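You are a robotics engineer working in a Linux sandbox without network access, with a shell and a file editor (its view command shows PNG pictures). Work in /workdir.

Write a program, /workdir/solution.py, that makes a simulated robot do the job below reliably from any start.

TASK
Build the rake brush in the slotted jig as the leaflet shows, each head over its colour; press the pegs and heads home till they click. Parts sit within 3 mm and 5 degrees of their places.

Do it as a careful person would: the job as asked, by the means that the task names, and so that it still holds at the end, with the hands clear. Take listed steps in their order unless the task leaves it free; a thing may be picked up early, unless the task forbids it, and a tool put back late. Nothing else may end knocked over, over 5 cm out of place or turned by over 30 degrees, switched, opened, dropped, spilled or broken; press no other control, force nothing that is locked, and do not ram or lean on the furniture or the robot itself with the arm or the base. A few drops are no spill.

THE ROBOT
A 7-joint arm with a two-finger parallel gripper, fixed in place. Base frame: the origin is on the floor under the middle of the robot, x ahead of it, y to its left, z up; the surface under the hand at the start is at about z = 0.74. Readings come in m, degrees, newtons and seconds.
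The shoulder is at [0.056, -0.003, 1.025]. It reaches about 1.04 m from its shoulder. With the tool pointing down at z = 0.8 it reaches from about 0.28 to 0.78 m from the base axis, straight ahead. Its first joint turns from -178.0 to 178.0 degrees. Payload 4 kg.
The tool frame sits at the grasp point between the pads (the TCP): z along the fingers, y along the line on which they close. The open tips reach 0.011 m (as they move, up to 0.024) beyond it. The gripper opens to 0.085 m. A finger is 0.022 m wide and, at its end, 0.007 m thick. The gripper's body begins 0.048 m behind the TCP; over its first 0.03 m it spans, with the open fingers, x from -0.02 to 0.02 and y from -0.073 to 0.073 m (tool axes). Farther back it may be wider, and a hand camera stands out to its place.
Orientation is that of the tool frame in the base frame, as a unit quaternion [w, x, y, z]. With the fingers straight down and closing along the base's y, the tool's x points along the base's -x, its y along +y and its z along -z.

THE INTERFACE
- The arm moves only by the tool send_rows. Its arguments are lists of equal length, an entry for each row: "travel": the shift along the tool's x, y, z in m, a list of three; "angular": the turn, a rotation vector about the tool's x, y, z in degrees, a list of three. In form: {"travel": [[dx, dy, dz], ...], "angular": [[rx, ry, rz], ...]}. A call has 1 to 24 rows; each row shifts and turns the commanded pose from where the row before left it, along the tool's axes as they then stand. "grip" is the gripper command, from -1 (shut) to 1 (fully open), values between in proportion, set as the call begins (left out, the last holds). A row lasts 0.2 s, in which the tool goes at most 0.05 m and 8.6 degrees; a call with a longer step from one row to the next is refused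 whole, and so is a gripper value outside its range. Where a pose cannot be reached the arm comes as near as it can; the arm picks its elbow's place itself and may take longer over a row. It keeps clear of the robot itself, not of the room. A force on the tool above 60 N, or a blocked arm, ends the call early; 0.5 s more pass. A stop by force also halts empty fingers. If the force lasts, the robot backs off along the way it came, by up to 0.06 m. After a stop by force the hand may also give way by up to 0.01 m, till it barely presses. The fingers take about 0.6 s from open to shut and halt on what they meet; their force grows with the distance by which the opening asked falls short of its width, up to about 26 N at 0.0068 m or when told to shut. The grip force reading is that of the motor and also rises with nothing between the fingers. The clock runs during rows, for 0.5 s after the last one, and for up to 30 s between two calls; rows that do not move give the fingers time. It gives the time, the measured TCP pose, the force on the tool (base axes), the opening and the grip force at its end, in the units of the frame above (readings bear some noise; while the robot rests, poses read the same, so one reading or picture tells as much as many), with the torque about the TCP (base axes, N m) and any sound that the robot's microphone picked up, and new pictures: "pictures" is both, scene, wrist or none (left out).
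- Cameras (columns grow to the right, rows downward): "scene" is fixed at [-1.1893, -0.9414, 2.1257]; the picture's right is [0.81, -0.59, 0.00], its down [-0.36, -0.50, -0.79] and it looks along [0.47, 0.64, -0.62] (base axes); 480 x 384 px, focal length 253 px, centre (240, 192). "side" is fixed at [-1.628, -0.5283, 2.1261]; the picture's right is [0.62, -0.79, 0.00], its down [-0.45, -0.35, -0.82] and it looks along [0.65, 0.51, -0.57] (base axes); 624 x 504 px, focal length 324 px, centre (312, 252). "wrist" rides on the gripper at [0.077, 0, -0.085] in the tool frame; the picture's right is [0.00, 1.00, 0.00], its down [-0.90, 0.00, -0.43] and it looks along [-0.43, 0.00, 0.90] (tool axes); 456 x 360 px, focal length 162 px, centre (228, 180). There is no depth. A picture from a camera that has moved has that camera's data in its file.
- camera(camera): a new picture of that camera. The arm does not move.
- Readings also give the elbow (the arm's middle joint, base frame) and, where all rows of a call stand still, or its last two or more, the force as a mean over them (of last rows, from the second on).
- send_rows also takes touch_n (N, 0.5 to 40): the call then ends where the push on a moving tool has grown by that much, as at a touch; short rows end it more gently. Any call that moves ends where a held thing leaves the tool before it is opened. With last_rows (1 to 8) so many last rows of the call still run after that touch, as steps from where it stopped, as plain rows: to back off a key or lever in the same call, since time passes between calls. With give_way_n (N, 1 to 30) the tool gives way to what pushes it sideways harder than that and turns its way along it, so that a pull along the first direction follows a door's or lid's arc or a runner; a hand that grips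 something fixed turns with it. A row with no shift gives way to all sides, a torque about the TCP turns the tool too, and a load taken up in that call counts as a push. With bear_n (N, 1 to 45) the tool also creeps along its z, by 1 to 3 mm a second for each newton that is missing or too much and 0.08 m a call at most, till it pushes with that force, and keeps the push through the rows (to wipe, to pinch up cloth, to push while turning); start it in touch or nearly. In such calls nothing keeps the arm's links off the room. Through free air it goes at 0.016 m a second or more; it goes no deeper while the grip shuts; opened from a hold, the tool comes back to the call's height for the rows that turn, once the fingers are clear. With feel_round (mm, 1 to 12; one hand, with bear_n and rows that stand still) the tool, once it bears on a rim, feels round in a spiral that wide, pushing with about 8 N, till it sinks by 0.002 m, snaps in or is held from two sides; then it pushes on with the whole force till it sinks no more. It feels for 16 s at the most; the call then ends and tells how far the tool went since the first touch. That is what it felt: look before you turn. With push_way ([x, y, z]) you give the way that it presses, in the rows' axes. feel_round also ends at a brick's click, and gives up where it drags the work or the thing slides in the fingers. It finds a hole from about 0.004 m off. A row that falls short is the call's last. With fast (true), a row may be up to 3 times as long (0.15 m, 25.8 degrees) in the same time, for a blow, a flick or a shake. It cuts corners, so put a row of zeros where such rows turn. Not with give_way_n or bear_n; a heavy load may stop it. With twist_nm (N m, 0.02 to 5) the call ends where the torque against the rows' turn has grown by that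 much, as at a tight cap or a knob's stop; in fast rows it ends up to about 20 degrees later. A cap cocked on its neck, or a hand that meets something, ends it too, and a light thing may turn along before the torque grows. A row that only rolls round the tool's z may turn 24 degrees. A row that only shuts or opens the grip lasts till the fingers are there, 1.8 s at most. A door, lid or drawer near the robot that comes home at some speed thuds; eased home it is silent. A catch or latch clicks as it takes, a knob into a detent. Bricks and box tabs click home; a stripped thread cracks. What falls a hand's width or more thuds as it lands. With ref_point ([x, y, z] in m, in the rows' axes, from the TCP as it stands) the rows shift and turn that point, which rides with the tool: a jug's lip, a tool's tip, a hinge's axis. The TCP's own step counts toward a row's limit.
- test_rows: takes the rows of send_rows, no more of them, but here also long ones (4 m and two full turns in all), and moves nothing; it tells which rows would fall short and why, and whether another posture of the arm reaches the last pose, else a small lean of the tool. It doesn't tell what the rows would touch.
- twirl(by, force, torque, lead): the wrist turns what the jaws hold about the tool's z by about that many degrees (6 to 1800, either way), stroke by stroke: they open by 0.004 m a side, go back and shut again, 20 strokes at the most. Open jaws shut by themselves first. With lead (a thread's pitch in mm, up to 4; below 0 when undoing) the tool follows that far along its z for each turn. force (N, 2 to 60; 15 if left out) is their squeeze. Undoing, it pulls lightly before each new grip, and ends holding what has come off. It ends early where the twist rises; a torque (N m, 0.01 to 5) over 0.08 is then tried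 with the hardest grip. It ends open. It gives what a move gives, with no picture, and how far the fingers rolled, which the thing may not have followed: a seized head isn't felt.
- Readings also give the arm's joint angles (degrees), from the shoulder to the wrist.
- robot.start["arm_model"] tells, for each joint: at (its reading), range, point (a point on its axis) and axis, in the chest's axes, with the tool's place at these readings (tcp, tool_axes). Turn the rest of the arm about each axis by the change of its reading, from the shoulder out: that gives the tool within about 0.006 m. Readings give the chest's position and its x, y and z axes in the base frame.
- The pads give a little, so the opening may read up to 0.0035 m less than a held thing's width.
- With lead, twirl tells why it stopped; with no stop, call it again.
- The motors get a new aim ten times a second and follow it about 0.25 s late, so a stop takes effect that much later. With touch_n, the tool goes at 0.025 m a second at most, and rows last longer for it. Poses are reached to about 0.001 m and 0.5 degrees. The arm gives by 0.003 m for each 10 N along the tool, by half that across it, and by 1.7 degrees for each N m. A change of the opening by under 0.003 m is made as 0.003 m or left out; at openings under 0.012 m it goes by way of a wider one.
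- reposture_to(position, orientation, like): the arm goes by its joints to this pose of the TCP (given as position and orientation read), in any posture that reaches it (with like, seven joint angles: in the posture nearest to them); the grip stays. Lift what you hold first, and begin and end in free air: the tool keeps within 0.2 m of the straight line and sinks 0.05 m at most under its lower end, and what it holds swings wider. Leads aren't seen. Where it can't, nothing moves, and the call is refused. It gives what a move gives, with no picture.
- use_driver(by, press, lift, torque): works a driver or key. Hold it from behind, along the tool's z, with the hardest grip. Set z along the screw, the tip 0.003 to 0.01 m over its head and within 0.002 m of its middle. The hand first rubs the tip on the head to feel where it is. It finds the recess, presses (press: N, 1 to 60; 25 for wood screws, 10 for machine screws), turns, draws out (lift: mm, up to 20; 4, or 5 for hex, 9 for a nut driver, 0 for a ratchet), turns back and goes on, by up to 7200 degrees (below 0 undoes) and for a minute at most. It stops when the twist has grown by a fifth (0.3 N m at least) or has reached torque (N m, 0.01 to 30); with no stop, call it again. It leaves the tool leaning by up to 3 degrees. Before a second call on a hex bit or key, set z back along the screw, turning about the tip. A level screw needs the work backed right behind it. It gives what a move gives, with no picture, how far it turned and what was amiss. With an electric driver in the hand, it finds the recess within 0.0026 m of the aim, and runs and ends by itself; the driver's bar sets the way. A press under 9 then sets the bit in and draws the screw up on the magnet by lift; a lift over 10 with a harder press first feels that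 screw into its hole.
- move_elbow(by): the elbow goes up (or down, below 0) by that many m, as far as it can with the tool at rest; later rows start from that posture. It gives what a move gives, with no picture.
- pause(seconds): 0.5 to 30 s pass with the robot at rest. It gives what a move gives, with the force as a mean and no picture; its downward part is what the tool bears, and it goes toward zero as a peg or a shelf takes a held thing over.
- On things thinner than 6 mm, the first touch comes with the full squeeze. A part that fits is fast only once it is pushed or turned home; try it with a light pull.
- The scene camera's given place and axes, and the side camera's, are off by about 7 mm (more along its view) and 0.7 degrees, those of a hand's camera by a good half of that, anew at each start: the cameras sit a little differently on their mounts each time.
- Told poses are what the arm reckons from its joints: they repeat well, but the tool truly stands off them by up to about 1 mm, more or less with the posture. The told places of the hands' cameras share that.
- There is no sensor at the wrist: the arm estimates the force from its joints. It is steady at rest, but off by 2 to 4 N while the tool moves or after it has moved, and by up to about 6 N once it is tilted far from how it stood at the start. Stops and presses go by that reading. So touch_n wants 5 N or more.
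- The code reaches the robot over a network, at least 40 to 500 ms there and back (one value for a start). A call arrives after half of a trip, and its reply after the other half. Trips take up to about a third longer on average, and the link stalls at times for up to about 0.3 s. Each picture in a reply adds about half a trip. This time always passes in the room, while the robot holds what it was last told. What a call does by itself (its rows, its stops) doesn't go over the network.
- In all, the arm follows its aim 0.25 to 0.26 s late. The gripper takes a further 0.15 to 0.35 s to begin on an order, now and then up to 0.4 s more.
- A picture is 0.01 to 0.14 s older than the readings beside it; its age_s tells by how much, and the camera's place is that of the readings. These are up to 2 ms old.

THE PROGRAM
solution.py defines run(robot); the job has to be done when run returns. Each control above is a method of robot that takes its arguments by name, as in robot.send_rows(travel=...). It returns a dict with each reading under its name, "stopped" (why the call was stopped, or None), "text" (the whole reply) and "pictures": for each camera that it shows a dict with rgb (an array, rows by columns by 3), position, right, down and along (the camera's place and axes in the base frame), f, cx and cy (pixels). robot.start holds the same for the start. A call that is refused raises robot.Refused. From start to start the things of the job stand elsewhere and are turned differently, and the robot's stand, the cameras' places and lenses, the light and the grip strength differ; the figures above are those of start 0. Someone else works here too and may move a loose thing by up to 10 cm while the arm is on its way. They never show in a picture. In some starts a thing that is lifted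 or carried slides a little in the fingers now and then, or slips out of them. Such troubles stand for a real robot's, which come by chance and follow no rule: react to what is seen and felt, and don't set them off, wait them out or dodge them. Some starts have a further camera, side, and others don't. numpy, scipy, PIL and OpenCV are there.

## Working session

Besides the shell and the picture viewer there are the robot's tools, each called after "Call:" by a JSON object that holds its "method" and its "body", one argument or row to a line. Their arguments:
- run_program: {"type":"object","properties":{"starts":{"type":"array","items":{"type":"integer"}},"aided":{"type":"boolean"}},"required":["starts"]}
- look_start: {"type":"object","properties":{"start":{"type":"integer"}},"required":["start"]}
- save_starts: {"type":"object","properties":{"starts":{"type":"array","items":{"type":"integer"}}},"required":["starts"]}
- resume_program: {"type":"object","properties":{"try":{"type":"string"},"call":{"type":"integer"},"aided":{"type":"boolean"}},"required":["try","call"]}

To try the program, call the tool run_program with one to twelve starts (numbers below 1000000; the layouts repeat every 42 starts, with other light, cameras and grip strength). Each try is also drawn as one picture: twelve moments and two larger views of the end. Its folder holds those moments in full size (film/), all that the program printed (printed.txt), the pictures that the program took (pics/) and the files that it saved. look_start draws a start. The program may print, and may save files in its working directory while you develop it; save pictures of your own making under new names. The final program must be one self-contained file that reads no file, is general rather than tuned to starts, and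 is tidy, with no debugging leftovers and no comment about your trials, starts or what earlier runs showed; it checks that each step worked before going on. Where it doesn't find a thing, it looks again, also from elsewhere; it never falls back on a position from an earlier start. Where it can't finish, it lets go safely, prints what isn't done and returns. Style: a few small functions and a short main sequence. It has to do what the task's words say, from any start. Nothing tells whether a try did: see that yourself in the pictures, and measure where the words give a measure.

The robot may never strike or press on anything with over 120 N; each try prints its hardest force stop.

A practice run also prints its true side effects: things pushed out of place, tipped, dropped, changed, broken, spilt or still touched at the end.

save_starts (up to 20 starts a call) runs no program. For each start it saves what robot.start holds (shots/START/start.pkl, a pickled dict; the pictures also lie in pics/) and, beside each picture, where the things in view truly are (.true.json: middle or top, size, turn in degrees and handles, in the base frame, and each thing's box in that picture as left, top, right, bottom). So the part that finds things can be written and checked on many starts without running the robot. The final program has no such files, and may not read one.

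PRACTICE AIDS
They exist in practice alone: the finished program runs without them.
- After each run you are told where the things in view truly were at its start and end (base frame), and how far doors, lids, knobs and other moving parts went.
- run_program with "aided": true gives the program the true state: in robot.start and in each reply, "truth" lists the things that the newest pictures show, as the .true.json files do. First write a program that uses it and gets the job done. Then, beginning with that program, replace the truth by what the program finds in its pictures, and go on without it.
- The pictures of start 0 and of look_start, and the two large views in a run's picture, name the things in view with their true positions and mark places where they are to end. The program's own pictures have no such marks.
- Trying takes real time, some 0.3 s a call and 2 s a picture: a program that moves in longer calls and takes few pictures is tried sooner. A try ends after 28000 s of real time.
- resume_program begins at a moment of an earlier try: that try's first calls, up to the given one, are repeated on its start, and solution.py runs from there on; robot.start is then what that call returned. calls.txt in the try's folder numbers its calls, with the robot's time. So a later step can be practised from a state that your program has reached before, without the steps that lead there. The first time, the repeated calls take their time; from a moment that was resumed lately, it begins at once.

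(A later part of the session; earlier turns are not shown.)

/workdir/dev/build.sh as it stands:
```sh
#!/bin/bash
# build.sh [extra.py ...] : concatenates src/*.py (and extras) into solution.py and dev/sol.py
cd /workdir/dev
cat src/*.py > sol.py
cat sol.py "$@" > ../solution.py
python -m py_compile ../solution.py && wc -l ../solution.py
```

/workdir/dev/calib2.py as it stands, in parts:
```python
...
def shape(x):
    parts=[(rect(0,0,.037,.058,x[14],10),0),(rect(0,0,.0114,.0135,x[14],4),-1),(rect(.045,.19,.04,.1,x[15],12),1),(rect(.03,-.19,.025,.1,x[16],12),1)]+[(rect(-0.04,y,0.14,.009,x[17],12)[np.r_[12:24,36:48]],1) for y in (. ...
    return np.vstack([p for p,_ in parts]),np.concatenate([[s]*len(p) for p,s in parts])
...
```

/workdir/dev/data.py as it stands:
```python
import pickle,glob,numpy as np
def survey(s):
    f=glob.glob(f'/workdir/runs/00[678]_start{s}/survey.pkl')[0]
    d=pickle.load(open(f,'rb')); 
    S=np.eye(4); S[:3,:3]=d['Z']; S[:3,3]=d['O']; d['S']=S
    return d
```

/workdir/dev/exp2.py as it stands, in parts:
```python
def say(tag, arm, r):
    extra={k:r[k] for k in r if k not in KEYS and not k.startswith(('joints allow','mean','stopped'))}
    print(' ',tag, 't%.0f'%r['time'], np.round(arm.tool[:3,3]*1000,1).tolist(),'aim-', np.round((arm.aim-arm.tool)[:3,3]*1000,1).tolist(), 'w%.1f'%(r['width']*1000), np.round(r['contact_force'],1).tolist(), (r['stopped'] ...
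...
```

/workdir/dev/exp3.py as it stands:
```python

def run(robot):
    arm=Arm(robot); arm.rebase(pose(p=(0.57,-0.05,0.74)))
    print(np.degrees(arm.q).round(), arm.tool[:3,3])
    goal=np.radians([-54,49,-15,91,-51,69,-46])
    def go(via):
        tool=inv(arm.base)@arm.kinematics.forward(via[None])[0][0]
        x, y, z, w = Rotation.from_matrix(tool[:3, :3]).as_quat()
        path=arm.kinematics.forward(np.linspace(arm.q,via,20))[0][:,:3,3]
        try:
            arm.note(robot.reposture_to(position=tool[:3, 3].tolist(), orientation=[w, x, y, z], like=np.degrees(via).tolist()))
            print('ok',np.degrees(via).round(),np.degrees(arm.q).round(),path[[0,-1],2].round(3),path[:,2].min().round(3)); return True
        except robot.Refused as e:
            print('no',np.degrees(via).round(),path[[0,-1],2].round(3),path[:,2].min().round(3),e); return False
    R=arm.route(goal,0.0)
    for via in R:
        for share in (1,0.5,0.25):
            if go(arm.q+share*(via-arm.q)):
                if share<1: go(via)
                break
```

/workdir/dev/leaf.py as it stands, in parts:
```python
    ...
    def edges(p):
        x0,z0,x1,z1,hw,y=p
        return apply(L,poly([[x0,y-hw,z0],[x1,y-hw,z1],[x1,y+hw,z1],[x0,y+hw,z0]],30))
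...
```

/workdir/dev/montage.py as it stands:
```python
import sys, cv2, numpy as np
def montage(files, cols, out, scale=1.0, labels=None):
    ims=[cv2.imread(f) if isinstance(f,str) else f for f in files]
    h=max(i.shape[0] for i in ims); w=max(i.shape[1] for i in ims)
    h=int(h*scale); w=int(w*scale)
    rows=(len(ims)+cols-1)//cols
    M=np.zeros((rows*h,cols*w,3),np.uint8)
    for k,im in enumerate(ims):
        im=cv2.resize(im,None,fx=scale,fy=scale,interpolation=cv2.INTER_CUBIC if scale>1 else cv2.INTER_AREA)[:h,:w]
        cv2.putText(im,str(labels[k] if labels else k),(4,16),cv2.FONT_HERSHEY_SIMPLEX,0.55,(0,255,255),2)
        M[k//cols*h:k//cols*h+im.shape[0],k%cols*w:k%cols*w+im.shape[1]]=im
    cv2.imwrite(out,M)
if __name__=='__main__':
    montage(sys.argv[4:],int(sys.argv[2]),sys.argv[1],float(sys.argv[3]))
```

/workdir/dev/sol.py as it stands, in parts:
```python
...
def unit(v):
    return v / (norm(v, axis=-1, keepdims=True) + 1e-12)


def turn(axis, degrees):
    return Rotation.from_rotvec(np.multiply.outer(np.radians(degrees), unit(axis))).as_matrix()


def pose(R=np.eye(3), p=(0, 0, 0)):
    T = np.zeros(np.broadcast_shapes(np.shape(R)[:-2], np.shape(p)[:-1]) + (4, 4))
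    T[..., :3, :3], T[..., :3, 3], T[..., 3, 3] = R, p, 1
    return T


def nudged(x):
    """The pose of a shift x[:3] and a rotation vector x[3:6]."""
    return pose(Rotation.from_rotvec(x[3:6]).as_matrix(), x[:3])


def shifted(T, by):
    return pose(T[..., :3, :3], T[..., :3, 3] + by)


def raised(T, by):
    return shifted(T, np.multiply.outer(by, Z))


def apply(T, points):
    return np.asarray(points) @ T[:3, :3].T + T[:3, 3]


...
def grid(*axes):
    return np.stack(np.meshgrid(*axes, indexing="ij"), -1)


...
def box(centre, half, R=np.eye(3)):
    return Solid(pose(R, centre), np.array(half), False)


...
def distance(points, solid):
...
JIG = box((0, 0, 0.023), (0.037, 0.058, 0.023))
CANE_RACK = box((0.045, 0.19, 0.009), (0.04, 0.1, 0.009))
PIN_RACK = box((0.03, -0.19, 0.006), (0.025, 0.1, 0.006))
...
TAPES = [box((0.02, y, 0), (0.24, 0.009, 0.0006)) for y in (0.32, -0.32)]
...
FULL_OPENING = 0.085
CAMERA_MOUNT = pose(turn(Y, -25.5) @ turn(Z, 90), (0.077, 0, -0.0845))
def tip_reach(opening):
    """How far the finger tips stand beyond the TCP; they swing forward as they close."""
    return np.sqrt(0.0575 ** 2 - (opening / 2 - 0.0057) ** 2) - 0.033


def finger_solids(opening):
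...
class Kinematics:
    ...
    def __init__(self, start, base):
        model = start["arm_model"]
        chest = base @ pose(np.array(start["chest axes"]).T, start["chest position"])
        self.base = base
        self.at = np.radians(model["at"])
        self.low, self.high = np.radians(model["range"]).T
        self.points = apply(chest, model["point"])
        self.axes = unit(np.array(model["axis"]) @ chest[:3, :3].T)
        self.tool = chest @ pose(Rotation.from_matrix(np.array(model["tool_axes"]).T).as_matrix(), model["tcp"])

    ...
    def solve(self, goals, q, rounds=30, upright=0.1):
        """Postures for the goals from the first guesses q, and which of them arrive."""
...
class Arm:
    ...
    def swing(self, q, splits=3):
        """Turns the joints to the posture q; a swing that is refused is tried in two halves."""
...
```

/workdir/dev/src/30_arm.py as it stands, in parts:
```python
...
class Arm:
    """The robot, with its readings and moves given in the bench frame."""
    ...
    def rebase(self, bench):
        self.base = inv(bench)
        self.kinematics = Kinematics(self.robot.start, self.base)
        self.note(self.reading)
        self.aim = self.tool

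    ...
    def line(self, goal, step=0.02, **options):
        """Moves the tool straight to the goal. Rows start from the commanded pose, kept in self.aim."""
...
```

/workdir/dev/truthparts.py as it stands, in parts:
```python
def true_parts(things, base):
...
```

```bash
cd /workdir; sed -n '/== peg/,$p' runs/013_start6/printed.txt | cut -c1-230 | head -70
```

```text
== peg 4.4 [-11.  -85.  158.2] [ 0.43  0.75 -0.5 ]
  down t178 [-173.7, -29.4, 27.9] aim- [-0.2, -0.2, 0.0] w26.9 [0.7, 0.3, 1.6]  
  shut t179 [-173.7, -29.4, 27.9] aim- [-0.2, -0.2, 0.0] w12.9 [0.7, 0.3, 1.5]  
  near t195 [-11.0, -84.6, 181.3] aim- [0.0, -0.4, -0.1] w12.9 [1.1, -0.9, 2.4]  
     truth [-0.0, -66.0, 158.0] -122.0 2 [138.0, 179.0]
  in t197 [-11.0, -85.2, 160.0] aim- [0.0, 0.2, -1.8] w12.9 [2.2, -1.5, 6.1]  
     truth [-0.0, -67.0, 137.0] -124.0 2 [117.0, 158.0]
  open t198 [-11.1, -85.1, 158.0] aim- [0.1, 0.1, 0.2] w21.6 [1.2, -1.6, 2.3]  
  back t199 [-33.1, -122.8, 183.0] aim- [0.5, 0.3, 0.2] w21.6 [1.3, 0.0, 1.3]  
     truth [-0.0, -65.0, 138.0] -123.0 3 [117.0, 159.0]
  touch t213 [0.2, -66.3, 180.8] aim- [-0.2, 0.3, -0.0] w0.0 [1.2, -0.8, 1.2] stopped in row 3: the force on the tool changed by as much a 
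     truth [1.0, -65.0, 136.0] -123.0 2 [116.0, 157.0]
  bear10 t215 [0.8, -67.3, 178.8] aim- [-0.2, 0.3, -0.0] w0.0 [0.7, -0.8, 9.4]  
     truth [-179.0, 62.0, 6.0] -48.0 90 [0.0, 13.0]
  bear15 t217 [1.7, -68.2, 176.8] aim- [-0.2, 0.3, -0.0] w0.0 [0.0, -1.9, 14.5]  
     truth [-179.0, 62.0, 6.0] -48.0 90 [0.0, 13.0]
  bear20 t219 [1.2, -69.9, 166.4] aim- [-0.2, 0.3, -0.0] w0.0 [-1.0, -3.8, 16.2]  {'heard': 'snap'}
     truth [-179.0, 62.0, 6.0] -48.0 90 [0.0, 13.0]
  bear25 t220 [2.3, -71.3, 165.1] aim- [-0.2, 0.3, -0.0] w0.0 [-1.7, -4.7, 24.6]  
     truth [-179.0, 62.0, 6.0] -48.0 90 [0.0, 13.0]
  bear30 t222 [2.8, -71.6, 164.8] aim- [-0.2, 0.3, -0.0] w0.0 [-2.6, -5.1, 29.5]  
     truth [-179.0, 62.0, 6.0] -48.0 90 [0.0, 13.0]
     truth [-0.0, -66.0, 123.0] -124.0 3 [102.0, 144.0]
== none peg
== hemp 1.8 [  0.  -30.1 196.5] [-0.   -0.5  -0.87]
  down t233 [-163.0, -160.5, 22.5] aim- [0.0, 0.1, 0.4] w32.9 [2.2, -0.5, 0.5]  
  shut t234 [-163.0, -160.5, 22.6] aim- [0.0, 0.1, 0.3] w17.9 [2.2, -0.5, 0.6]  
  near t243 [0.2, -29.9, 212.3] aim- [-0.2, -0.2, 0.2] w17.9 [0.7, 0.8, 0.9]  
     truth [-0.0, -43.0, 205.0] 91.0 0 [171.0, 239.0]
  in t244 [0.5, -31.1, 207.6] aim- [-0.5, 1.0, -0.0] w17.9 [0.6, -0.3, 1.7] stopped in row 1: the force on the tool changed by as much a 
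     truth [1.0, -44.0, 201.0] 90.0 2 [166.0, 235.0]
  bear t246 [0.7, -30.8, 206.8] aim- [-0.5, 1.0, -0.0] w17.9 [0.3, -1.2, 10.1]  
     truth [1.0, -44.0, 200.0] 90.0 3 [166.0, 235.0]
  feel t258 [-1.4, -34.4, 201.5] aim- [-0.5, 1.0, -0.0] w17.9 [1.4, -0.4, 2.9] stopped in row 2: it sank and bears again, or is held from t {'the tool went since the first touch': [-0.0022, -0.0035, -0.0056]}
     truth [-1.0, -47.0, 194.0] 91.0 5 [159.0, 229.0]
  bear15 t260 [0.7, -34.5, 200.4] aim- [-0.5, 1.0, -0.0] w17.9 [-0.1, 0.3, 15.5]  
     truth [1.0, -47.0, 193.0] 91.0 6 [158.0, 228.0]
  bear25 t262 [0.2, -35.9, 187.2] aim- [-0.5, 1.0, -0.0] w17.9 [-0.6, -0.3, 17.4]  {'heard': 'snap'}
     truth [-0.0, -50.0, 186.0] 93.0 3 [151.0, 220.0]
  open t264 [-0.6, -35.7, 187.8] aim- [0.3, 0.8, -0.6] w26.5 [0.8, 0.3, 1.4]  
  back t265 [-1.7, -10.0, 223.0] aim- [1.4, 0.1, 7.5] w26.5 [1.1, -0.8, 0.6]  
     truth [-1.0, -46.0, 187.0] 93.0 2 [153.0, 222.0]
== none heather
== rush 2.6 [ -0.  -18.9 189.5] [ 0.    0.92 -0.38]
  down t283 [-65.3, -171.8, 27.9] aim- [0.2, 0.4, 0.0] w32.4 [0.7, 0.6, 0.9]  
  shut t285 [-65.4, -171.9, 28.0] aim- [0.3, 0.5, -0.1] w17.9 [0.7, 0.7, 1.0]  
  near t295 [0.2, -18.9, 206.0] aim- [-0.2, -0.0, -0.5] w17.9 [3.2, -0.6, 0.7]  
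     truth [-0.0, -47.0, 187.0] 93.0 2 [153.0, 222.0]
  in t296 [0.8, -18.4, 199.4] aim- [-0.8, -0.5, -0.0] w17.9 [2.0, -0.4, 0.5] stopped in row 1: the force on the tool changed by as much a 
     truth [1.0, -47.0, 187.0] 93.0 2 [153.0, 221.0]
  bear t298 [0.4, -18.8, 193.0] aim- [-0.8, -0.5, -0.0] w17.9 [2.3, -1.2, 6.5]  
     truth [1.0, -47.0, 187.0] 93.0 2 [153.0, 221.0]
  bear15 t300 [0.8, -19.3, 189.0] aim- [-0.8, -0.5, -0.0] w17.9 [1.4, -2.0, 13.1]  
     truth [1.0, -47.0, 187.0] 94.0 2 [153.0, 222.0]
  bear25 t302 [0.8, -18.3, 181.2] aim- [-0.8, -0.5, -0.0] w17.9 [2.3, -1.7, 24.3]  {'heard': 'snap'}
     truth [1.0, -47.0, 187.0] 94.0 2 [153.0, 222.0]
  open t304 [0.3, -18.9, 181.8] aim- [-0.3, 0.1, -0.6] w26.9 [2.2, -0.8, 0.5]  
  back t305 [0.1, -65.2, 187.6] aim- [-0.1, 0.2, 12.7] w26.9 [2.1, 0.5, 0.0]  
     truth [-0.0, -47.0, 187.0] 94.0 3 [153.0, 222.0]
== pine 5.2 [  0.   43.7 187.6] [-0.   -0.92 -0.38]
Traceback (most recent call last):
  File "solution.py", line 507, in run
    arm.travel(q[0],others+p.solids()+[MAT])
    ~~~~~~~~~~^^^^^^^^^^^^^^^^^^^^^^^^^^^^^^
  File "solution.py", line 312, in travel
    raise Trouble("no free way for the arm")
```

```bash
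cd /workdir; ls runs/013_start6/pics/*wrist.png | tail -32 | tr '\n' ' '; python dev/montage.py view/m.png 3 1 $(ls runs/013_start6/pics/*wrist.png | tail -28 | sed -n '1p;4p;5p;8p;12p;13p;20p;21p;26p')
```

```text
runs/013_start6/pics/095_wrist.png runs/013_start6/pics/096_wrist.png runs/013_start6/pics/098_wrist.png runs/013_start6/pics/106_wrist.png runs/013_start6/pics/108_wrist.png runs/013_start6/pics/110_wrist.png runs/013_start6/pics/123_wrist.png runs/013_start6/pics/124_wrist.png runs/013_start6/pics/126_wrist.png runs/013_start6/pics/149_wrist.png runs/013_start6/pics/150_wrist.png runs/013_start6/pics/152_wrist.png runs/013_start6/pics/159_wrist.png runs/013_start6/pics/160_wrist.png runs/013_start6/pics/161_wrist.png runs/013_start6/pics/162_wrist.png runs/013_start6/pics/164_wrist.png runs/013_start6/pics/165_wrist.png runs/013_start6/pics/166_wrist.png runs/013_start6/pics/179_wrist.png runs/013_start6/pics/181_wrist.png runs/013_start6/pics/182_wrist.png runs/013_start6/pics/183_wrist.png runs/013_start6/pics/185_wrist.png runs/013_start6/pics/186_wrist.png runs/013_start6/pics/188_wrist.png runs/013_start6/pics/204_wrist.png runs/013_start6/pics/205_wrist.png runs/013_start6/pics/206_wrist.png runs/013_start6/pics/207_wrist.png runs/013_start6/pics/208_wrist.png runs/013_start6/pics/211_wrist.png 
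```

View /workdir/view/m.png

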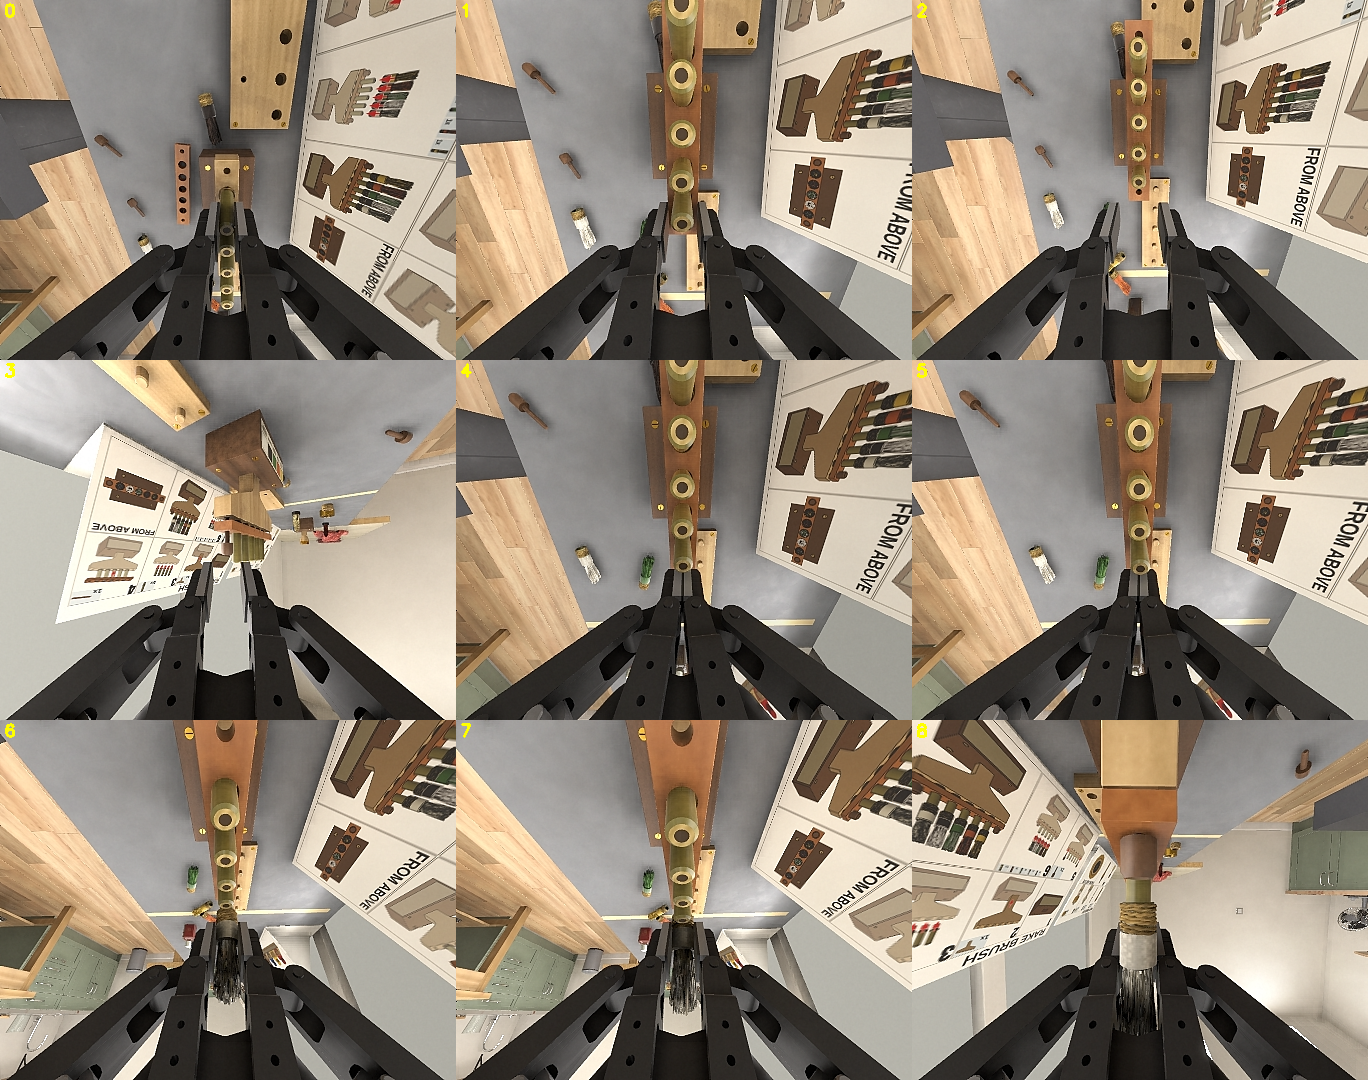

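```bash
cd /workdir; grep -n -E ' (21[0-9]|22[0-3])\.[0-9] s' runs/013_start6/calls.txt; cd dev; python - <<'EOF'
s=open('exp2.py').read()
s=s[:s.index('def run')]+'''
def run(robot):
    global KEYS
    KEYS=set(robot.start)-{'heard'}
    arm=Arm(robot); arm.rebase(pose(p=(0.57,-0.05,0.74)))
    def show():
        for t in arm.reading['truth']:
            if t['name'] in ('brush yoke','brush stock','locking peg','short cane') and t['centre'][2]>0.76: print('    ',t['name'],np.round(apply(arm.base,t['centre'])*1000).tolist(),t['yaw'],t['tilt'],np.round((np.array(t['foot_top_z'])-.74)*1000).tolist())
    start=arm.aim
    for d in (0.004,0.006,0.008,0.01,0.012,0.014,0.016):
        say('d%.3f'%d,arm,arm.line(raised(start,-d),step=0.001))
        if 'heard' in arm.reading or d>0.011:
            keep=arm.aim
            arm.line(raised(start,0.04),pictures='wrist'); show()
            arm.line(raised(keep,0.004))
'''
open('exp3.py','w').write(s)
EOF
./build.sh exp3.py
```

```text
125:125 210.6 s send_rows
126:126 213.3 s send_rows
127:127 215.1 s send_rows
128:128 216.9 s send_rows
129:129 218.7 s send_rows
130:130 220.4 s send_rows
131:131 222.2 s send_rows
132:132 223.4 s send_rows
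465 ../solution.py
```

Call:
{"method": "resume_program", "body": {
  "try": "013_start6",
  "call": 126,
  "aided": true
}}

```text
start 6: the program ran to its end; ended at 230 s after 13 calls; force stops 0; side effects: rake peg2 is still touched; picture: runs/014_start6/film.png
truly, at the start (base frame, m): brush stock middle [0.461, 0.12, 0.751], turned -90.0 degrees; brush yoke middle [0.494, -0.059, 0.745], turned 84.0 degrees; short cane middle [0.637, 0.222, 0.778], turned -90.0 degrees; short cane middle [0.637, 0.181, 0.778], turned -90.0 degrees; short cane middle [0.637, 0.14, 0.778], turned -90.0 degrees; short cane middle [0.637, 0.099, 0.778], turned -90.0 degrees; short cane middle [0.637, 0.058, 0.778], turned -90.0 degrees; flax brush head middle [0.509, -0.332, 0.749], turned 43.0 degrees; pine brush head middle [0.526, -0.383, 0.749], turned 123.0 degrees; rush brush head middle [0.505, -0.221, 0.749], turned -105.0 degrees; heather brush head middle [0.548, 0.05, 0.749], turned 103.0 degrees; hemp brush head middle [0.406, -0.204, 0.749], turned 99.0 degrees; locking peg middle [0.391, 0.012, 0.746], turned -48.0 degrees; locking peg middle [0.406, -0.1, 0.746], turned -64.0 degrees; madder ink bottle middle [0.46, -0.44, 0.775], turned -95.0 degrees; woad ink bottle middle [0.46, -0.515, 0.775], turned -84.0 degrees
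truly, at the end (base frame, m): brush stock middle [0.57, -0.05, 0.802], turned -90.0 degrees; brush yoke middle [0.571, -0.051, 0.868], turned 90.0 degrees; short cane middle [0.571, -0.008, 0.876], turned -90.0 degrees; short cane middle [0.571, -0.03, 0.876], turned -90.0 degrees; short cane middle [0.571, -0.052, 0.875], turned -90.0 degrees; short cane middle [0.57, -0.074, 0.875], turned -90.0 degrees; short cane middle [0.57, -0.096, 0.874], turned -90.0 degrees; rush brush head middle [0.505, -0.221, 0.749], turned -105.0 degrees; heather brush head middle [0.548, 0.05, 0.749], turned 103.0 degrees; hemp brush head middle [0.406, -0.204, 0.749], turned 99.0 degrees; locking peg middle [0.391, 0.012, 0.746], turned -48.0 degrees; rake brush leaflet middle [0.778, 0.031, 0.873], turned -86.0 degrees; walnut ink bottle middle [0.56, -0.455, 0.775], turned -86.0 degrees; madder ink bottle middle [0.46, -0.44, 0.775], turned -95.0 degrees; woad ink bottle middle [0.46, -0.515, 0.775], turned -84.0 degrees
  d0.004 t215 [0.5, -67.3, 179.3] aim- [0.6, 0.8, -3.0] w0.0 [1.1, -1.7, 3.6]  
  d0.006 t216 [0.7, -67.7, 179.0] aim- [0.4, 1.2, -4.7] w0.0 [1.0, -1.2, 7.0]  
  d0.008 t217 [1.2, -67.6, 178.5] aim- [-0.1, 1.1, -6.2] w0.0 [0.4, -1.9, 9.8]  
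  d0.010 t218 [1.7, -67.4, 178.1] aim- [-0.6, 0.9, -7.8] w0.0 [0.3, -2.2, 11.0]  
  d0.012 t220 [1.8, -67.9, 176.8] aim- [-0.7, 1.4, -8.5] w0.0 [0.0, -2.5, 13.9]  
     brush stock [0.0, 1.0, 62.0] -90.0 0 [6.0, 118.0]
     brush yoke [0.0, 1.0, 128.0] 90.0 0 [123.0, 133.0]
     short cane [0.0, 45.0, 135.0] -90.0 0 [102.0, 168.0]
     short cane [0.0, 23.0, 135.0] -90.0 0 [102.0, 168.0]
     short cane [0.0, 1.0, 135.0] -90.0 0 [102.0, 168.0]
     short cane [-1.0, -21.0, 135.0] -90.0 0 [102.0, 168.0]
     short cane [0.0, -43.0, 135.0] -90.0 0 [102.0, 168.0]
     locking peg [0.0, -65.0, 135.0] -124.0 1 [114.0, 155.0]
  d0.014 t224 [1.5, -67.0, 171.0] aim- [-0.4, 0.5, -4.7] w0.0 [0.4, 0.4, 10.7]  
     brush stock [0.0, 1.0, 62.0] -90.0 0 [6.0, 118.0]
     brush yoke [0.0, 1.0, 128.0] 90.0 0 [123.0, 133.0]
     short cane [0.0, 45.0, 135.0] -90.0 0 [102.0, 168.0]
     short cane [0.0, 23.0, 135.0] -90.0 0 [102.0, 168.0]
     short cane [0.0, 1.0, 135.0] -90.0 0 [102.0, 168.0]
     short cane [0.0, -21.0, 135.0] -90.0 0 [102.0, 168.0]
     short cane [0.0, -43.0, 135.0] -90.0 0 [102.0, 168.0]
     locking peg [0.0, -65.0, 129.0] -120.0 1 [108.0, 149.0]
  d0.016 t228 [1.2, -68.5, 169.2] aim- [-0.1, 2.0, -4.9] w0.0 [0.9, -2.1, 12.2]  {'heard': 'snap'}
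     brush stock [0.0, 1.0, 62.0] -90.0 0 [6.0, 118.0]
     brush yoke [0.0, 1.0, 128.0] 90.0 0 [123.0, 133.0]
     short cane [0.0, 45.0, 135.0] -90.0 0 [102.0, 168.0]
     short cane [0.0, 23.0, 135.0] -90.0 0 [102.0, 168.0]
     short cane [0.0, 1.0, 135.0] -90.0 0 [102.0, 168.0]
     short cane [0.0, -21.0, 135.0] -90.0 0 [102.0, 168.0]
     short cane [0.0, -43.0, 135.0] -90.0 0 [102.0, 168.0]
     locking peg [0.0, -65.0, 127.0] -120.0 1 [106.0, 147.0]
```

```bash
cd /workdir; cut -c1-200 runs/014_start6/printed.txt | head -20
```

```text
  d0.004 t215 [0.5, -67.3, 179.3] aim- [0.6, 0.8, -3.0] w0.0 [1.1, -1.7, 3.6]  
  d0.006 t216 [0.7, -67.7, 179.0] aim- [0.4, 1.2, -4.7] w0.0 [1.0, -1.2, 7.0]  
  d0.008 t217 [1.2, -67.6, 178.5] aim- [-0.1, 1.1, -6.2] w0.0 [0.4, -1.9, 9.8]  
  d0.010 t218 [1.7, -67.4, 178.1] aim- [-0.6, 0.9, -7.8] w0.0 [0.3, -2.2, 11.0]  
  d0.012 t220 [1.8, -67.9, 176.8] aim- [-0.7, 1.4, -8.5] w0.0 [0.0, -2.5, 13.9]  
     brush stock [0.0, 1.0, 62.0] -90.0 0 [6.0, 118.0]
     brush yoke [0.0, 1.0, 128.0] 90.0 0 [123.0, 133.0]
     short cane [0.0, 45.0, 135.0] -90.0 0 [102.0, 168.0]
     short cane [0.0, 23.0, 135.0] -90.0 0 [102.0, 168.0]
     short cane [0.0, 1.0, 135.0] -90.0 0 [102.0, 168.0]
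     short cane [-1.0, -21.0, 135.0] -90.0 0 [102.0, 168.0]
     short cane [0.0, -43.0, 135.0] -90.0 0 [102.0, 168.0]
     locking peg [0.0, -65.0, 135.0] -124.0 1 [114.0, 155.0]
  d0.014 t224 [1.5, -67.0, 171.0] aim- [-0.4, 0.5, -4.7] w0.0 [0.4, 0.4, 10.7]  
     brush stock [0.0, 1.0, 62.0] -90.0 0 [6.0, 118.0]
     brush yoke [0.0, 1.0, 128.0] 90.0 0 [123.0, 133.0]
     short cane [0.0, 45.0, 135.0] -90.0 0 [102.0, 168.0]
     short cane [0.0, 23.0, 135.0] -90.0 0 [102.0, 168.0]
     short cane [0.0, 1.0, 135.0] -90.0 0 [102.0, 168.0]
     short cane [0.0, -21.0, 135.0] -90.0 0 [102.0, 168.0]
```

```bash
cd /workdir/dev
cat > src/40_bench.py <<'EOF'

# ---------------------------------------------------------------- pictures, and the bench in them

class Picture:
    """A picture of the hand camera."""

    def __init__(self, shot, opening):
        axes = np.array([shot["right"], shot["down"], shot["along"]]).T
        self.told = self.camera = pose(Rotation.from_matrix(axes).as_matrix(), shot["position"])
        self.focal, self.centre = shot["f"], np.array([shot["cx"], shot["cy"]]) - 0.5
        self.rgb = cv2.GaussianBlur(shot["rgb"].astype("f4"), (0, 0), 0.6)
        self.opening = opening
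        self.open_view = self.past_the_hand()

    def project(self, points, camera=None):
        local = apply(inv(self.camera if camera is None else camera), points)
        return self.focal * local[..., :2] / np.maximum(local[..., 2:], 1e-3) + self.centre

    def past_the_hand(self):
        """1 where neither the hand nor the picture's rim is in the way."""
        mask = np.zeros(self.rgb.shape[:2], "u1")
        mask[3:-3, 3:-3] = 1
        y, z = self.opening / 2, tip_reach(self.opening)
        links = [box((0, s * (y + 0.028), z - 0.075), (0.016, 0.016, 0.03)) for s in (1, -1)]
        for s in finger_solids(self.opening) + links + [box((0, 0, -0.075), (0.03, 0.07, 0.012))]:
            corners = apply(s.pose, grid(*[(-h, h) for h in s.half + 0.003]).reshape(-1, 3))
            pixels = np.clip(self.project(corners, CAMERA_MOUNT), -3000, 3000)
            cv2.fillConvexPoly(mask, cv2.convexHull(pixels.round().astype("i4")), 0)
        return mask.astype("f4")


def sample(image, pixels):
    """The image's values at these places, 0 outside it."""
    places = np.clip(pixels, -9, 9999).reshape(len(pixels), -1, 2).astype("f4")
    values = cv2.remap(image, places[..., 0], places[..., 1], cv2.INTER_LINEAR)
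    return values.reshape(pixels.shape[:-1] + image.shape[2:])


def correlate(image, template):
    """Correlation with the template's middle laid on each pixel."""
    return cv2.filter2D(image.astype("f4"), -1, template.astype("f4"), borderType=cv2.BORDER_CONSTANT)


def guess_bench(pictures, table_height):
    """Matches the warm colours of racks, tapes and floor; gives the match's worth and the bench's pose."""
    step = 0.006
    ground = grid(np.arange(-0.3, 1.3, step), np.arange(-1.2, 1.2, step), [table_height + 0.01])[:, :, 0]
    warmth, count = 0, 0
    for picture in pictures:
        red, _, blue = np.moveaxis(picture.rgb + 5, 2, 0)
        pixels = picture.project(ground, picture.told)
        warmth += sample((red - blue) / (red + blue) * picture.open_view, pixels)
        count += sample(picture.open_view, pixels)
    seen = count > 0.9
    warmth = warmth * seen / np.maximum(count, 0.9)
    around = grid(*[np.arange(-70, 71) * step] * 2, [0])[:, :, 0]
    best = (-1, None)
    for yaw in range(-90, 91, 3):
        spots = around @ turn(Z, yaw)
        window = (np.abs(spots[..., 0] + 0.07) < 0.18) & (np.abs(spots[..., 1]) < 0.36)
        warm = np.any([distance(spots, s) < 1e-6 for s in [CANE_RACK, PIN_RACK] + TAPES], 0) | (spots[..., 0] < -0.22)
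        warm = (warm + 0.5 * (distance(spots, JIG) < 1e-6)) * window
        n, a, b = correlate(seen, window) + 1, correlate(warmth, window), correlate(seen, warm)
        spread = (np.maximum(correlate(warmth ** 2, window) - a * a / n, 1)
                  * np.maximum(correlate(seen, warm ** 2) - b * b / n, 1))
        match = (correlate(warmth, warm) - a * b / n) * np.sqrt(n / window.sum() / spread)
        if match.max() > best[0]:
            best = (match.max(), pose(turn(Z, yaw), ground.reshape(-1, 3)[match.argmax()] - 0.01 * Z))
    return best


def outline(corners, count):
    """Points along a chain of corners, each paired with one a little farther on."""
    corners = np.array(corners, float)
    start, way = corners[:-1, None], np.diff(corners, axis=0)[:, None]
    points = start + way * np.linspace(0.08, 0.92, count)[:, None]
    return np.stack([points, points + 1e-4 * unit(way)], 2).reshape(-1, 2, 3)


def top_outline(solid, count):
    """The top's rim, run round with the inside on the left."""
    signs = np.array([(-1, -1, 1), (1, -1, 1), (1, 1, 1), (-1, 1, 1), (-1, -1, 1)])
    return outline(apply(solid.pose, signs * solid.half), count)


def nearest_edges(picture, pairs, polarity, reach):
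    """Looks across each outline point for an edge (polarity 1: brighter on the left; 0: either way)."""
    along = unit(pairs[:, 1] - pairs[:, 0])
    across = along[:, ::-1] * (1, -1)
    offsets = np.arange(-reach - 1, reach + 1.01, 0.25)
    line = pairs[:, :1] + offsets[:, None] * across[:, None]
    profile = np.mean([sample(picture.rgb, line + k * along[:, None]) for k in (-0.7, 0, 0.7)], 0)
    change, offsets = profile[:, 4:] - profile[:, :-4], offsets[2:-2]
    slope = norm(change, axis=2) * (change[..., 0] * polarity[:, None] >= 0)
    slope = cv2.GaussianBlur(slope, (7, 1), 1.5)
    peak = (slope[:, 1:-1] >= slope[:, 2:]) & (slope[:, 1:-1] >= slope[:, :-2])
    i = np.argmax(peak * (slope * np.exp(-0.5 * (offsets / reach) ** 2))[:, 1:-1], 1) + 1
    a, b, c = (slope[np.arange(len(i)), i + k] for k in (-1, 0, 1))
    offset = offsets[i] + 0.25 * np.clip(0.5 * (a - c) / np.minimum(a - 2 * b + c, -1e-6), -1, 1)
    return pairs[:, 0] + offset[:, None] * across, across, (b > 4) & peak.any(1)


def fit_edges(pictures, project, polarity, spread, reaches, always=0):
    """Fits values x, expected within their spread, so that the outline project(x) lies on edges.

    The last points, as many as "always", count even where the hand is. Gives x and the share that fits.
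    """
    x = np.zeros(len(spread))
    for reach in reaches:
        found, weights = [], []
        for picture, pairs in zip(pictures, project(x)):
            found.append(nearest_edges(picture, pairs, polarity, reach))
            weights.append(1.0 * (sample(picture.open_view, pairs[:, 0]) > 0.99))
            weights[-1][len(pairs) - always:] = 0.1
        places, across, sharp = (np.concatenate(f) for f in zip(*found))
        weights = np.concatenate(weights)

        def misses(values):
            return np.sum((np.concatenate(project(values))[:, 0] - places) * across, 1)

        miss = misses(x)
        J = np.stack([(misses(x + 1e-5 * e) - miss) / 1e-5 for e in np.eye(len(x))], 1)
        step = np.zeros(len(x))
        for scale in max(0.3, reach / 4) * np.array([2] * 3 + [1] * 7):
            w = 2 * weights * sharp / (1 + ((miss + J @ step) / scale) ** 2) ** 2
            step = -np.linalg.solve(J.T @ (w[:, None] * J) + np.diag(spread ** -2.0), J.T @ (w * miss) + x / spread ** 2)
        x = x + step
    return x, np.sum(weights * sharp * (np.abs(miss + J @ step) < 0.7)) / max(weights.sum(), 1)


def calibrate(pictures, bench, eye):
    """Refines the bench's pose and the camera's true seat on its mount from edges of bench and pads."""
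    slot = box((0, 0, 0.023), (0.0114, 0.0135, 0.023))
    shapes = [(top_outline(JIG, 10), 0), (top_outline(slot, 4), -1), (top_outline(CANE_RACK, 12), 1),
              (top_outline(PIN_RACK, 12), 1)]
    shapes += [(top_outline(tape, 12).reshape(4, 12, 2, 3)[::2].reshape(-1, 2, 3), 1) for tape in TAPES]
    points = np.vstack([s for s, _ in shapes])
    y, z = FULL_OPENING / 2, tip_reach(FULL_OPENING)
    pads = np.vstack([outline([(0.011, a, z - 0.008), (0.011, a, z - 0.0376), (0.011, b, z - 0.0376),
                               (0.011, b, z - 0.008)], 5)
                      for a, b in ((y + 0.0015, y + 0.0069), (-y - 0.0069, -y - 0.0015))])
    polarity = np.concatenate([[sign] * len(s) for s, sign in shapes] + [[1] * len(pads)])

    def project(x):
        world, seat = apply(bench @ nudged(x[:6]), points), eye @ nudged(x[6:])
        return [np.vstack([p.project(world, p.told @ seat), p.project(pads, CAMERA_MOUNT @ seat)]) for p in pictures]

    spread = np.array([0.02, 0.02, 0.003, 1e-5, 1e-5, 0.05, 0.006, 0.006, 0.012, 0.01, 0.01, 0.01])
    x, share = fit_edges(pictures, project, polarity, spread, (8, 6, 4, 3, 2, 1.5, 1.5), len(pads))
    return bench @ nudged(x[:6]), eye @ nudged(x[6:]), share


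def find_leaflet(pictures):
    """The pose of the leaflet's foot, from its lower and side edges."""
    card = outline([(0.1, 0.21, 0.178), (0, 0.21, 0.005), (0, -0.21, 0.005), (0.1, -0.21, 0.178)], 16)
    guesses = pose(turn(Z, np.repeat(np.arange(-6, 7, 1.5), 21 * 61)),
                   np.tile(grid(np.linspace(0.09, 0.15, 21), np.linspace(-0.12, 0.12, 61), [0]).reshape(-1, 3), (9, 1)))
    inward = np.cross(turn(Y, -60) @ Z, unit(card[:, 1] - card[:, 0])) * 0.005
    contrast = 0
    for picture in pictures:
        light = np.where(picture.open_view > 0, np.log(picture.rgb[..., 1] + 10), 0)
        sides = [sample(light, picture.project(np.einsum("nij,kj->nki", guesses[:, :3, :3], card[:, 0] + s * inward)
                                               + guesses[:, None, :3, 3])) for s in (1, -1)]
        contrast += np.sum(np.clip(sides[0] - sides[1], -0.3, 0.3) * (np.minimum(*sides) > 2), 1)
    return guesses[contrast.argmax()]
EOF
./build.sh; cat > prep.py <<'EOF'
import sys,time,pickle; sys.path.insert(0,'/workdir/dev')
exec(open('/workdir/dev/sol.py').read()); exec(open('/workdir/dev/truthparts.py').read())
from data import survey
from montage import montage
out={}
for s in range(20):
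    d=survey(s); t0=time.time()
    pics=[Picture(l['pic'],0.085) for l in d['log']]
    worth,bench=guess_bench([Picture(d['start']['pictures']['wrist'],0.085)]+pics[:3],0.74); t1=time.time()
    S0=shifted(d['S'],d['Z']@[-0.002,0,0])
    b,eye,share=calibrate(pics,bench,np.eye(4)); t2=time.time()
    for p in pics: p.camera=inv(b)@p.told@eye
    L=find_leaflet(pics[:9]); parts,leaf=true_parts(d['truth'],inv(b))
    e=inv(S0)@b
    print(s,'%.2f'%worth,((inv(S0)@bench)[:2,3]*1000).round(),'share %.2f'%share,(e[:3,3]*1000).round(1),'yaw %.2f'%np.degrees(e[1,0]),(eye[:3,3]*1000).round(1),'leaf',((inv(leaf)@L)[:2,3]*1000).round(),np.degrees((inv(leaf)@L)[1,0]).round(1),'%.1f %.1f %.1f'%(t1-t0,t2-t1,time.time()-t2))
    out[s]=(b,eye,L)
pickle.dump(out,open('calib.pkl','wb'))
ims=[]
for f,w in (('013_start6/pics/095',0.020),('013_start6/pics/110',0.030),('013_start6/pics/152',0.0),('006_start0/pics/000',0.085)):
    im=cv2.imread(f'/workdir/runs/{f}_wrist.png'); import json; j=json.load(open(f'/workdir/runs/{f}_wrist.json'))
    sh=dict(d['log'][0]['pic']); m=Picture(sh,w).open_view
    im[m==0,2]=160; ims.append(im)
montage(ims,4,'/workdir/view/m.png',0.75)
EOF
python prep.py
```

```text
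605 ../solution.py
0 0.63 [-4. -5.] share 0.88 [ 0.  -0.4 -1.5] yaw 0.02 [ 0.4 -1.8 13.4] leaf [-1. -1.] 0.0 3.8 0.3 2.9
1 0.67 [-4.  4.] share 0.87 [-0.2 -1.4  0.3] yaw -0.06 [-0.6 -0.4 -4. ] leaf [ 0. -1.] -0.1 3.8 0.3 3.0
2 0.64 [0. 0.] share 0.87 [-0.   0.  -0.4] yaw 0.10 [-2.4 -3.8  4.4] leaf [1. 3.] -0.9 3.7 0.3 2.1
3 0.70 [-2. -2.] share 0.90 [ 0.3  0.5 -0.5] yaw 0.05 [-1.4 -2.6  0.9] leaf [-1.  1.] 0.1 3.3 0.3 1.9
4 0.69 [-4. -4.] share 0.90 [ 0.3  0.2 -0.2] yaw 0.09 [-1.5 -3.   5.5] leaf [ 1. -1.] 0.1 2.9 0.2 2.8
5 0.66 [-2. -2.] share 0.91 [ 0.1 -0.  -0.2] yaw -0.02 [-0.9 -3.2 -7.1] leaf [-0. -2.] -0.5 3.6 0.2 2.7
6 0.61 [0. 2.] share 0.94 [-0.2  0.6 -0.6] yaw 0.07 [ 0.9 -1.5  2.8] leaf [-1. -1.] 0.6 3.2 0.2 1.8
7 0.65 [-4.  0.] share 0.87 [-0.3 -0.4 -0.9] yaw -0.01 [ 3.1 -0.7  4.9] leaf [ 0. -1.] -0.5 2.7 0.2 1.5
8 0.60 [4. 0.] share 0.91 [-0.1  0.1 -0.4] yaw 0.04 [-0.8  2.6  4.2] leaf [-1. -2.] 0.0 2.4 0.2 1.5
9 0.74 [-4.  4.] share 0.88 [1.2 1.  0.2] yaw 0.16 [-1.  -1.8 -3.5] leaf [0. 1.] 0.2 2.4 0.2 1.5
10 0.67 [-4. -2.] share 0.90 [-0.   0.6 -0.5] yaw 0.15 [-3.5 -1.7 -0.2] leaf [1. 2.] 0.7 2.3 0.2 1.4
11 0.65 [4. 8.] share 0.92 [0.5 0.1 0.1] yaw 0.04 [ 0.9 -2.1 -6.2] leaf [-1.  0.] 0.0 2.3 0.2 1.5
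12 0.61 [-4. -2.] share 0.90 [-0.7 -0.1 -0.7] yaw 0.06 [-0.3  1.7 -0.4] leaf [-3. -3.] 0.1 2.3 0.2 1.6
13 0.68 [ 2. -2.] share 0.90 [ 0.  -0.4 -0.2] yaw -0.01 [-2.1 -7.2  8.4] leaf [-1. -0.] -0.0 2.5 0.2 1.6
14 0.65 [-2. -2.] share 0.91 [ 0.4 -0.2 -0.3] yaw 0.00 [-3.3  2.1 -4.9] leaf [ 0. -1.] -0.5 2.4 0.2 1.5
15 0.64 [4. 0.] share 0.89 [1.  0.7 0.1] yaw 0.10 [ 1.  1. -4.] leaf [-0.  2.] -0.4 2.5 0.2 1.6
16 0.69 [-4.  4.] share 0.90 [-0.3  0.3 -0.3] yaw 0.09 [-0.5 -3.9 -2.2] leaf [-1.  0.] 0.1 2.3 0.2 1.5
17 0.57 [2. 4.] share 0.91 [ 0.6 -0.2 -0. ] yaw 0.03 [-0.7 -2.1 -4.6] leaf [  0. -93.] 0.0 2.6 0.2 1.6
18 0.68 [-4.  2.] share 0.78 [-2.1  0.1 -3.5] yaw 0.06 [-2.1  0.5 -5.6] leaf [-3.  0.] 0.1 2.5 0.2 1.8
19 0.67 [-2.  3.] share 0.86 [0.4 0.5 0. ] yaw 0.13 [1.7 2.9 2.8] leaf [-1.  0.] 0.1 2.7 0.2 1.9
```

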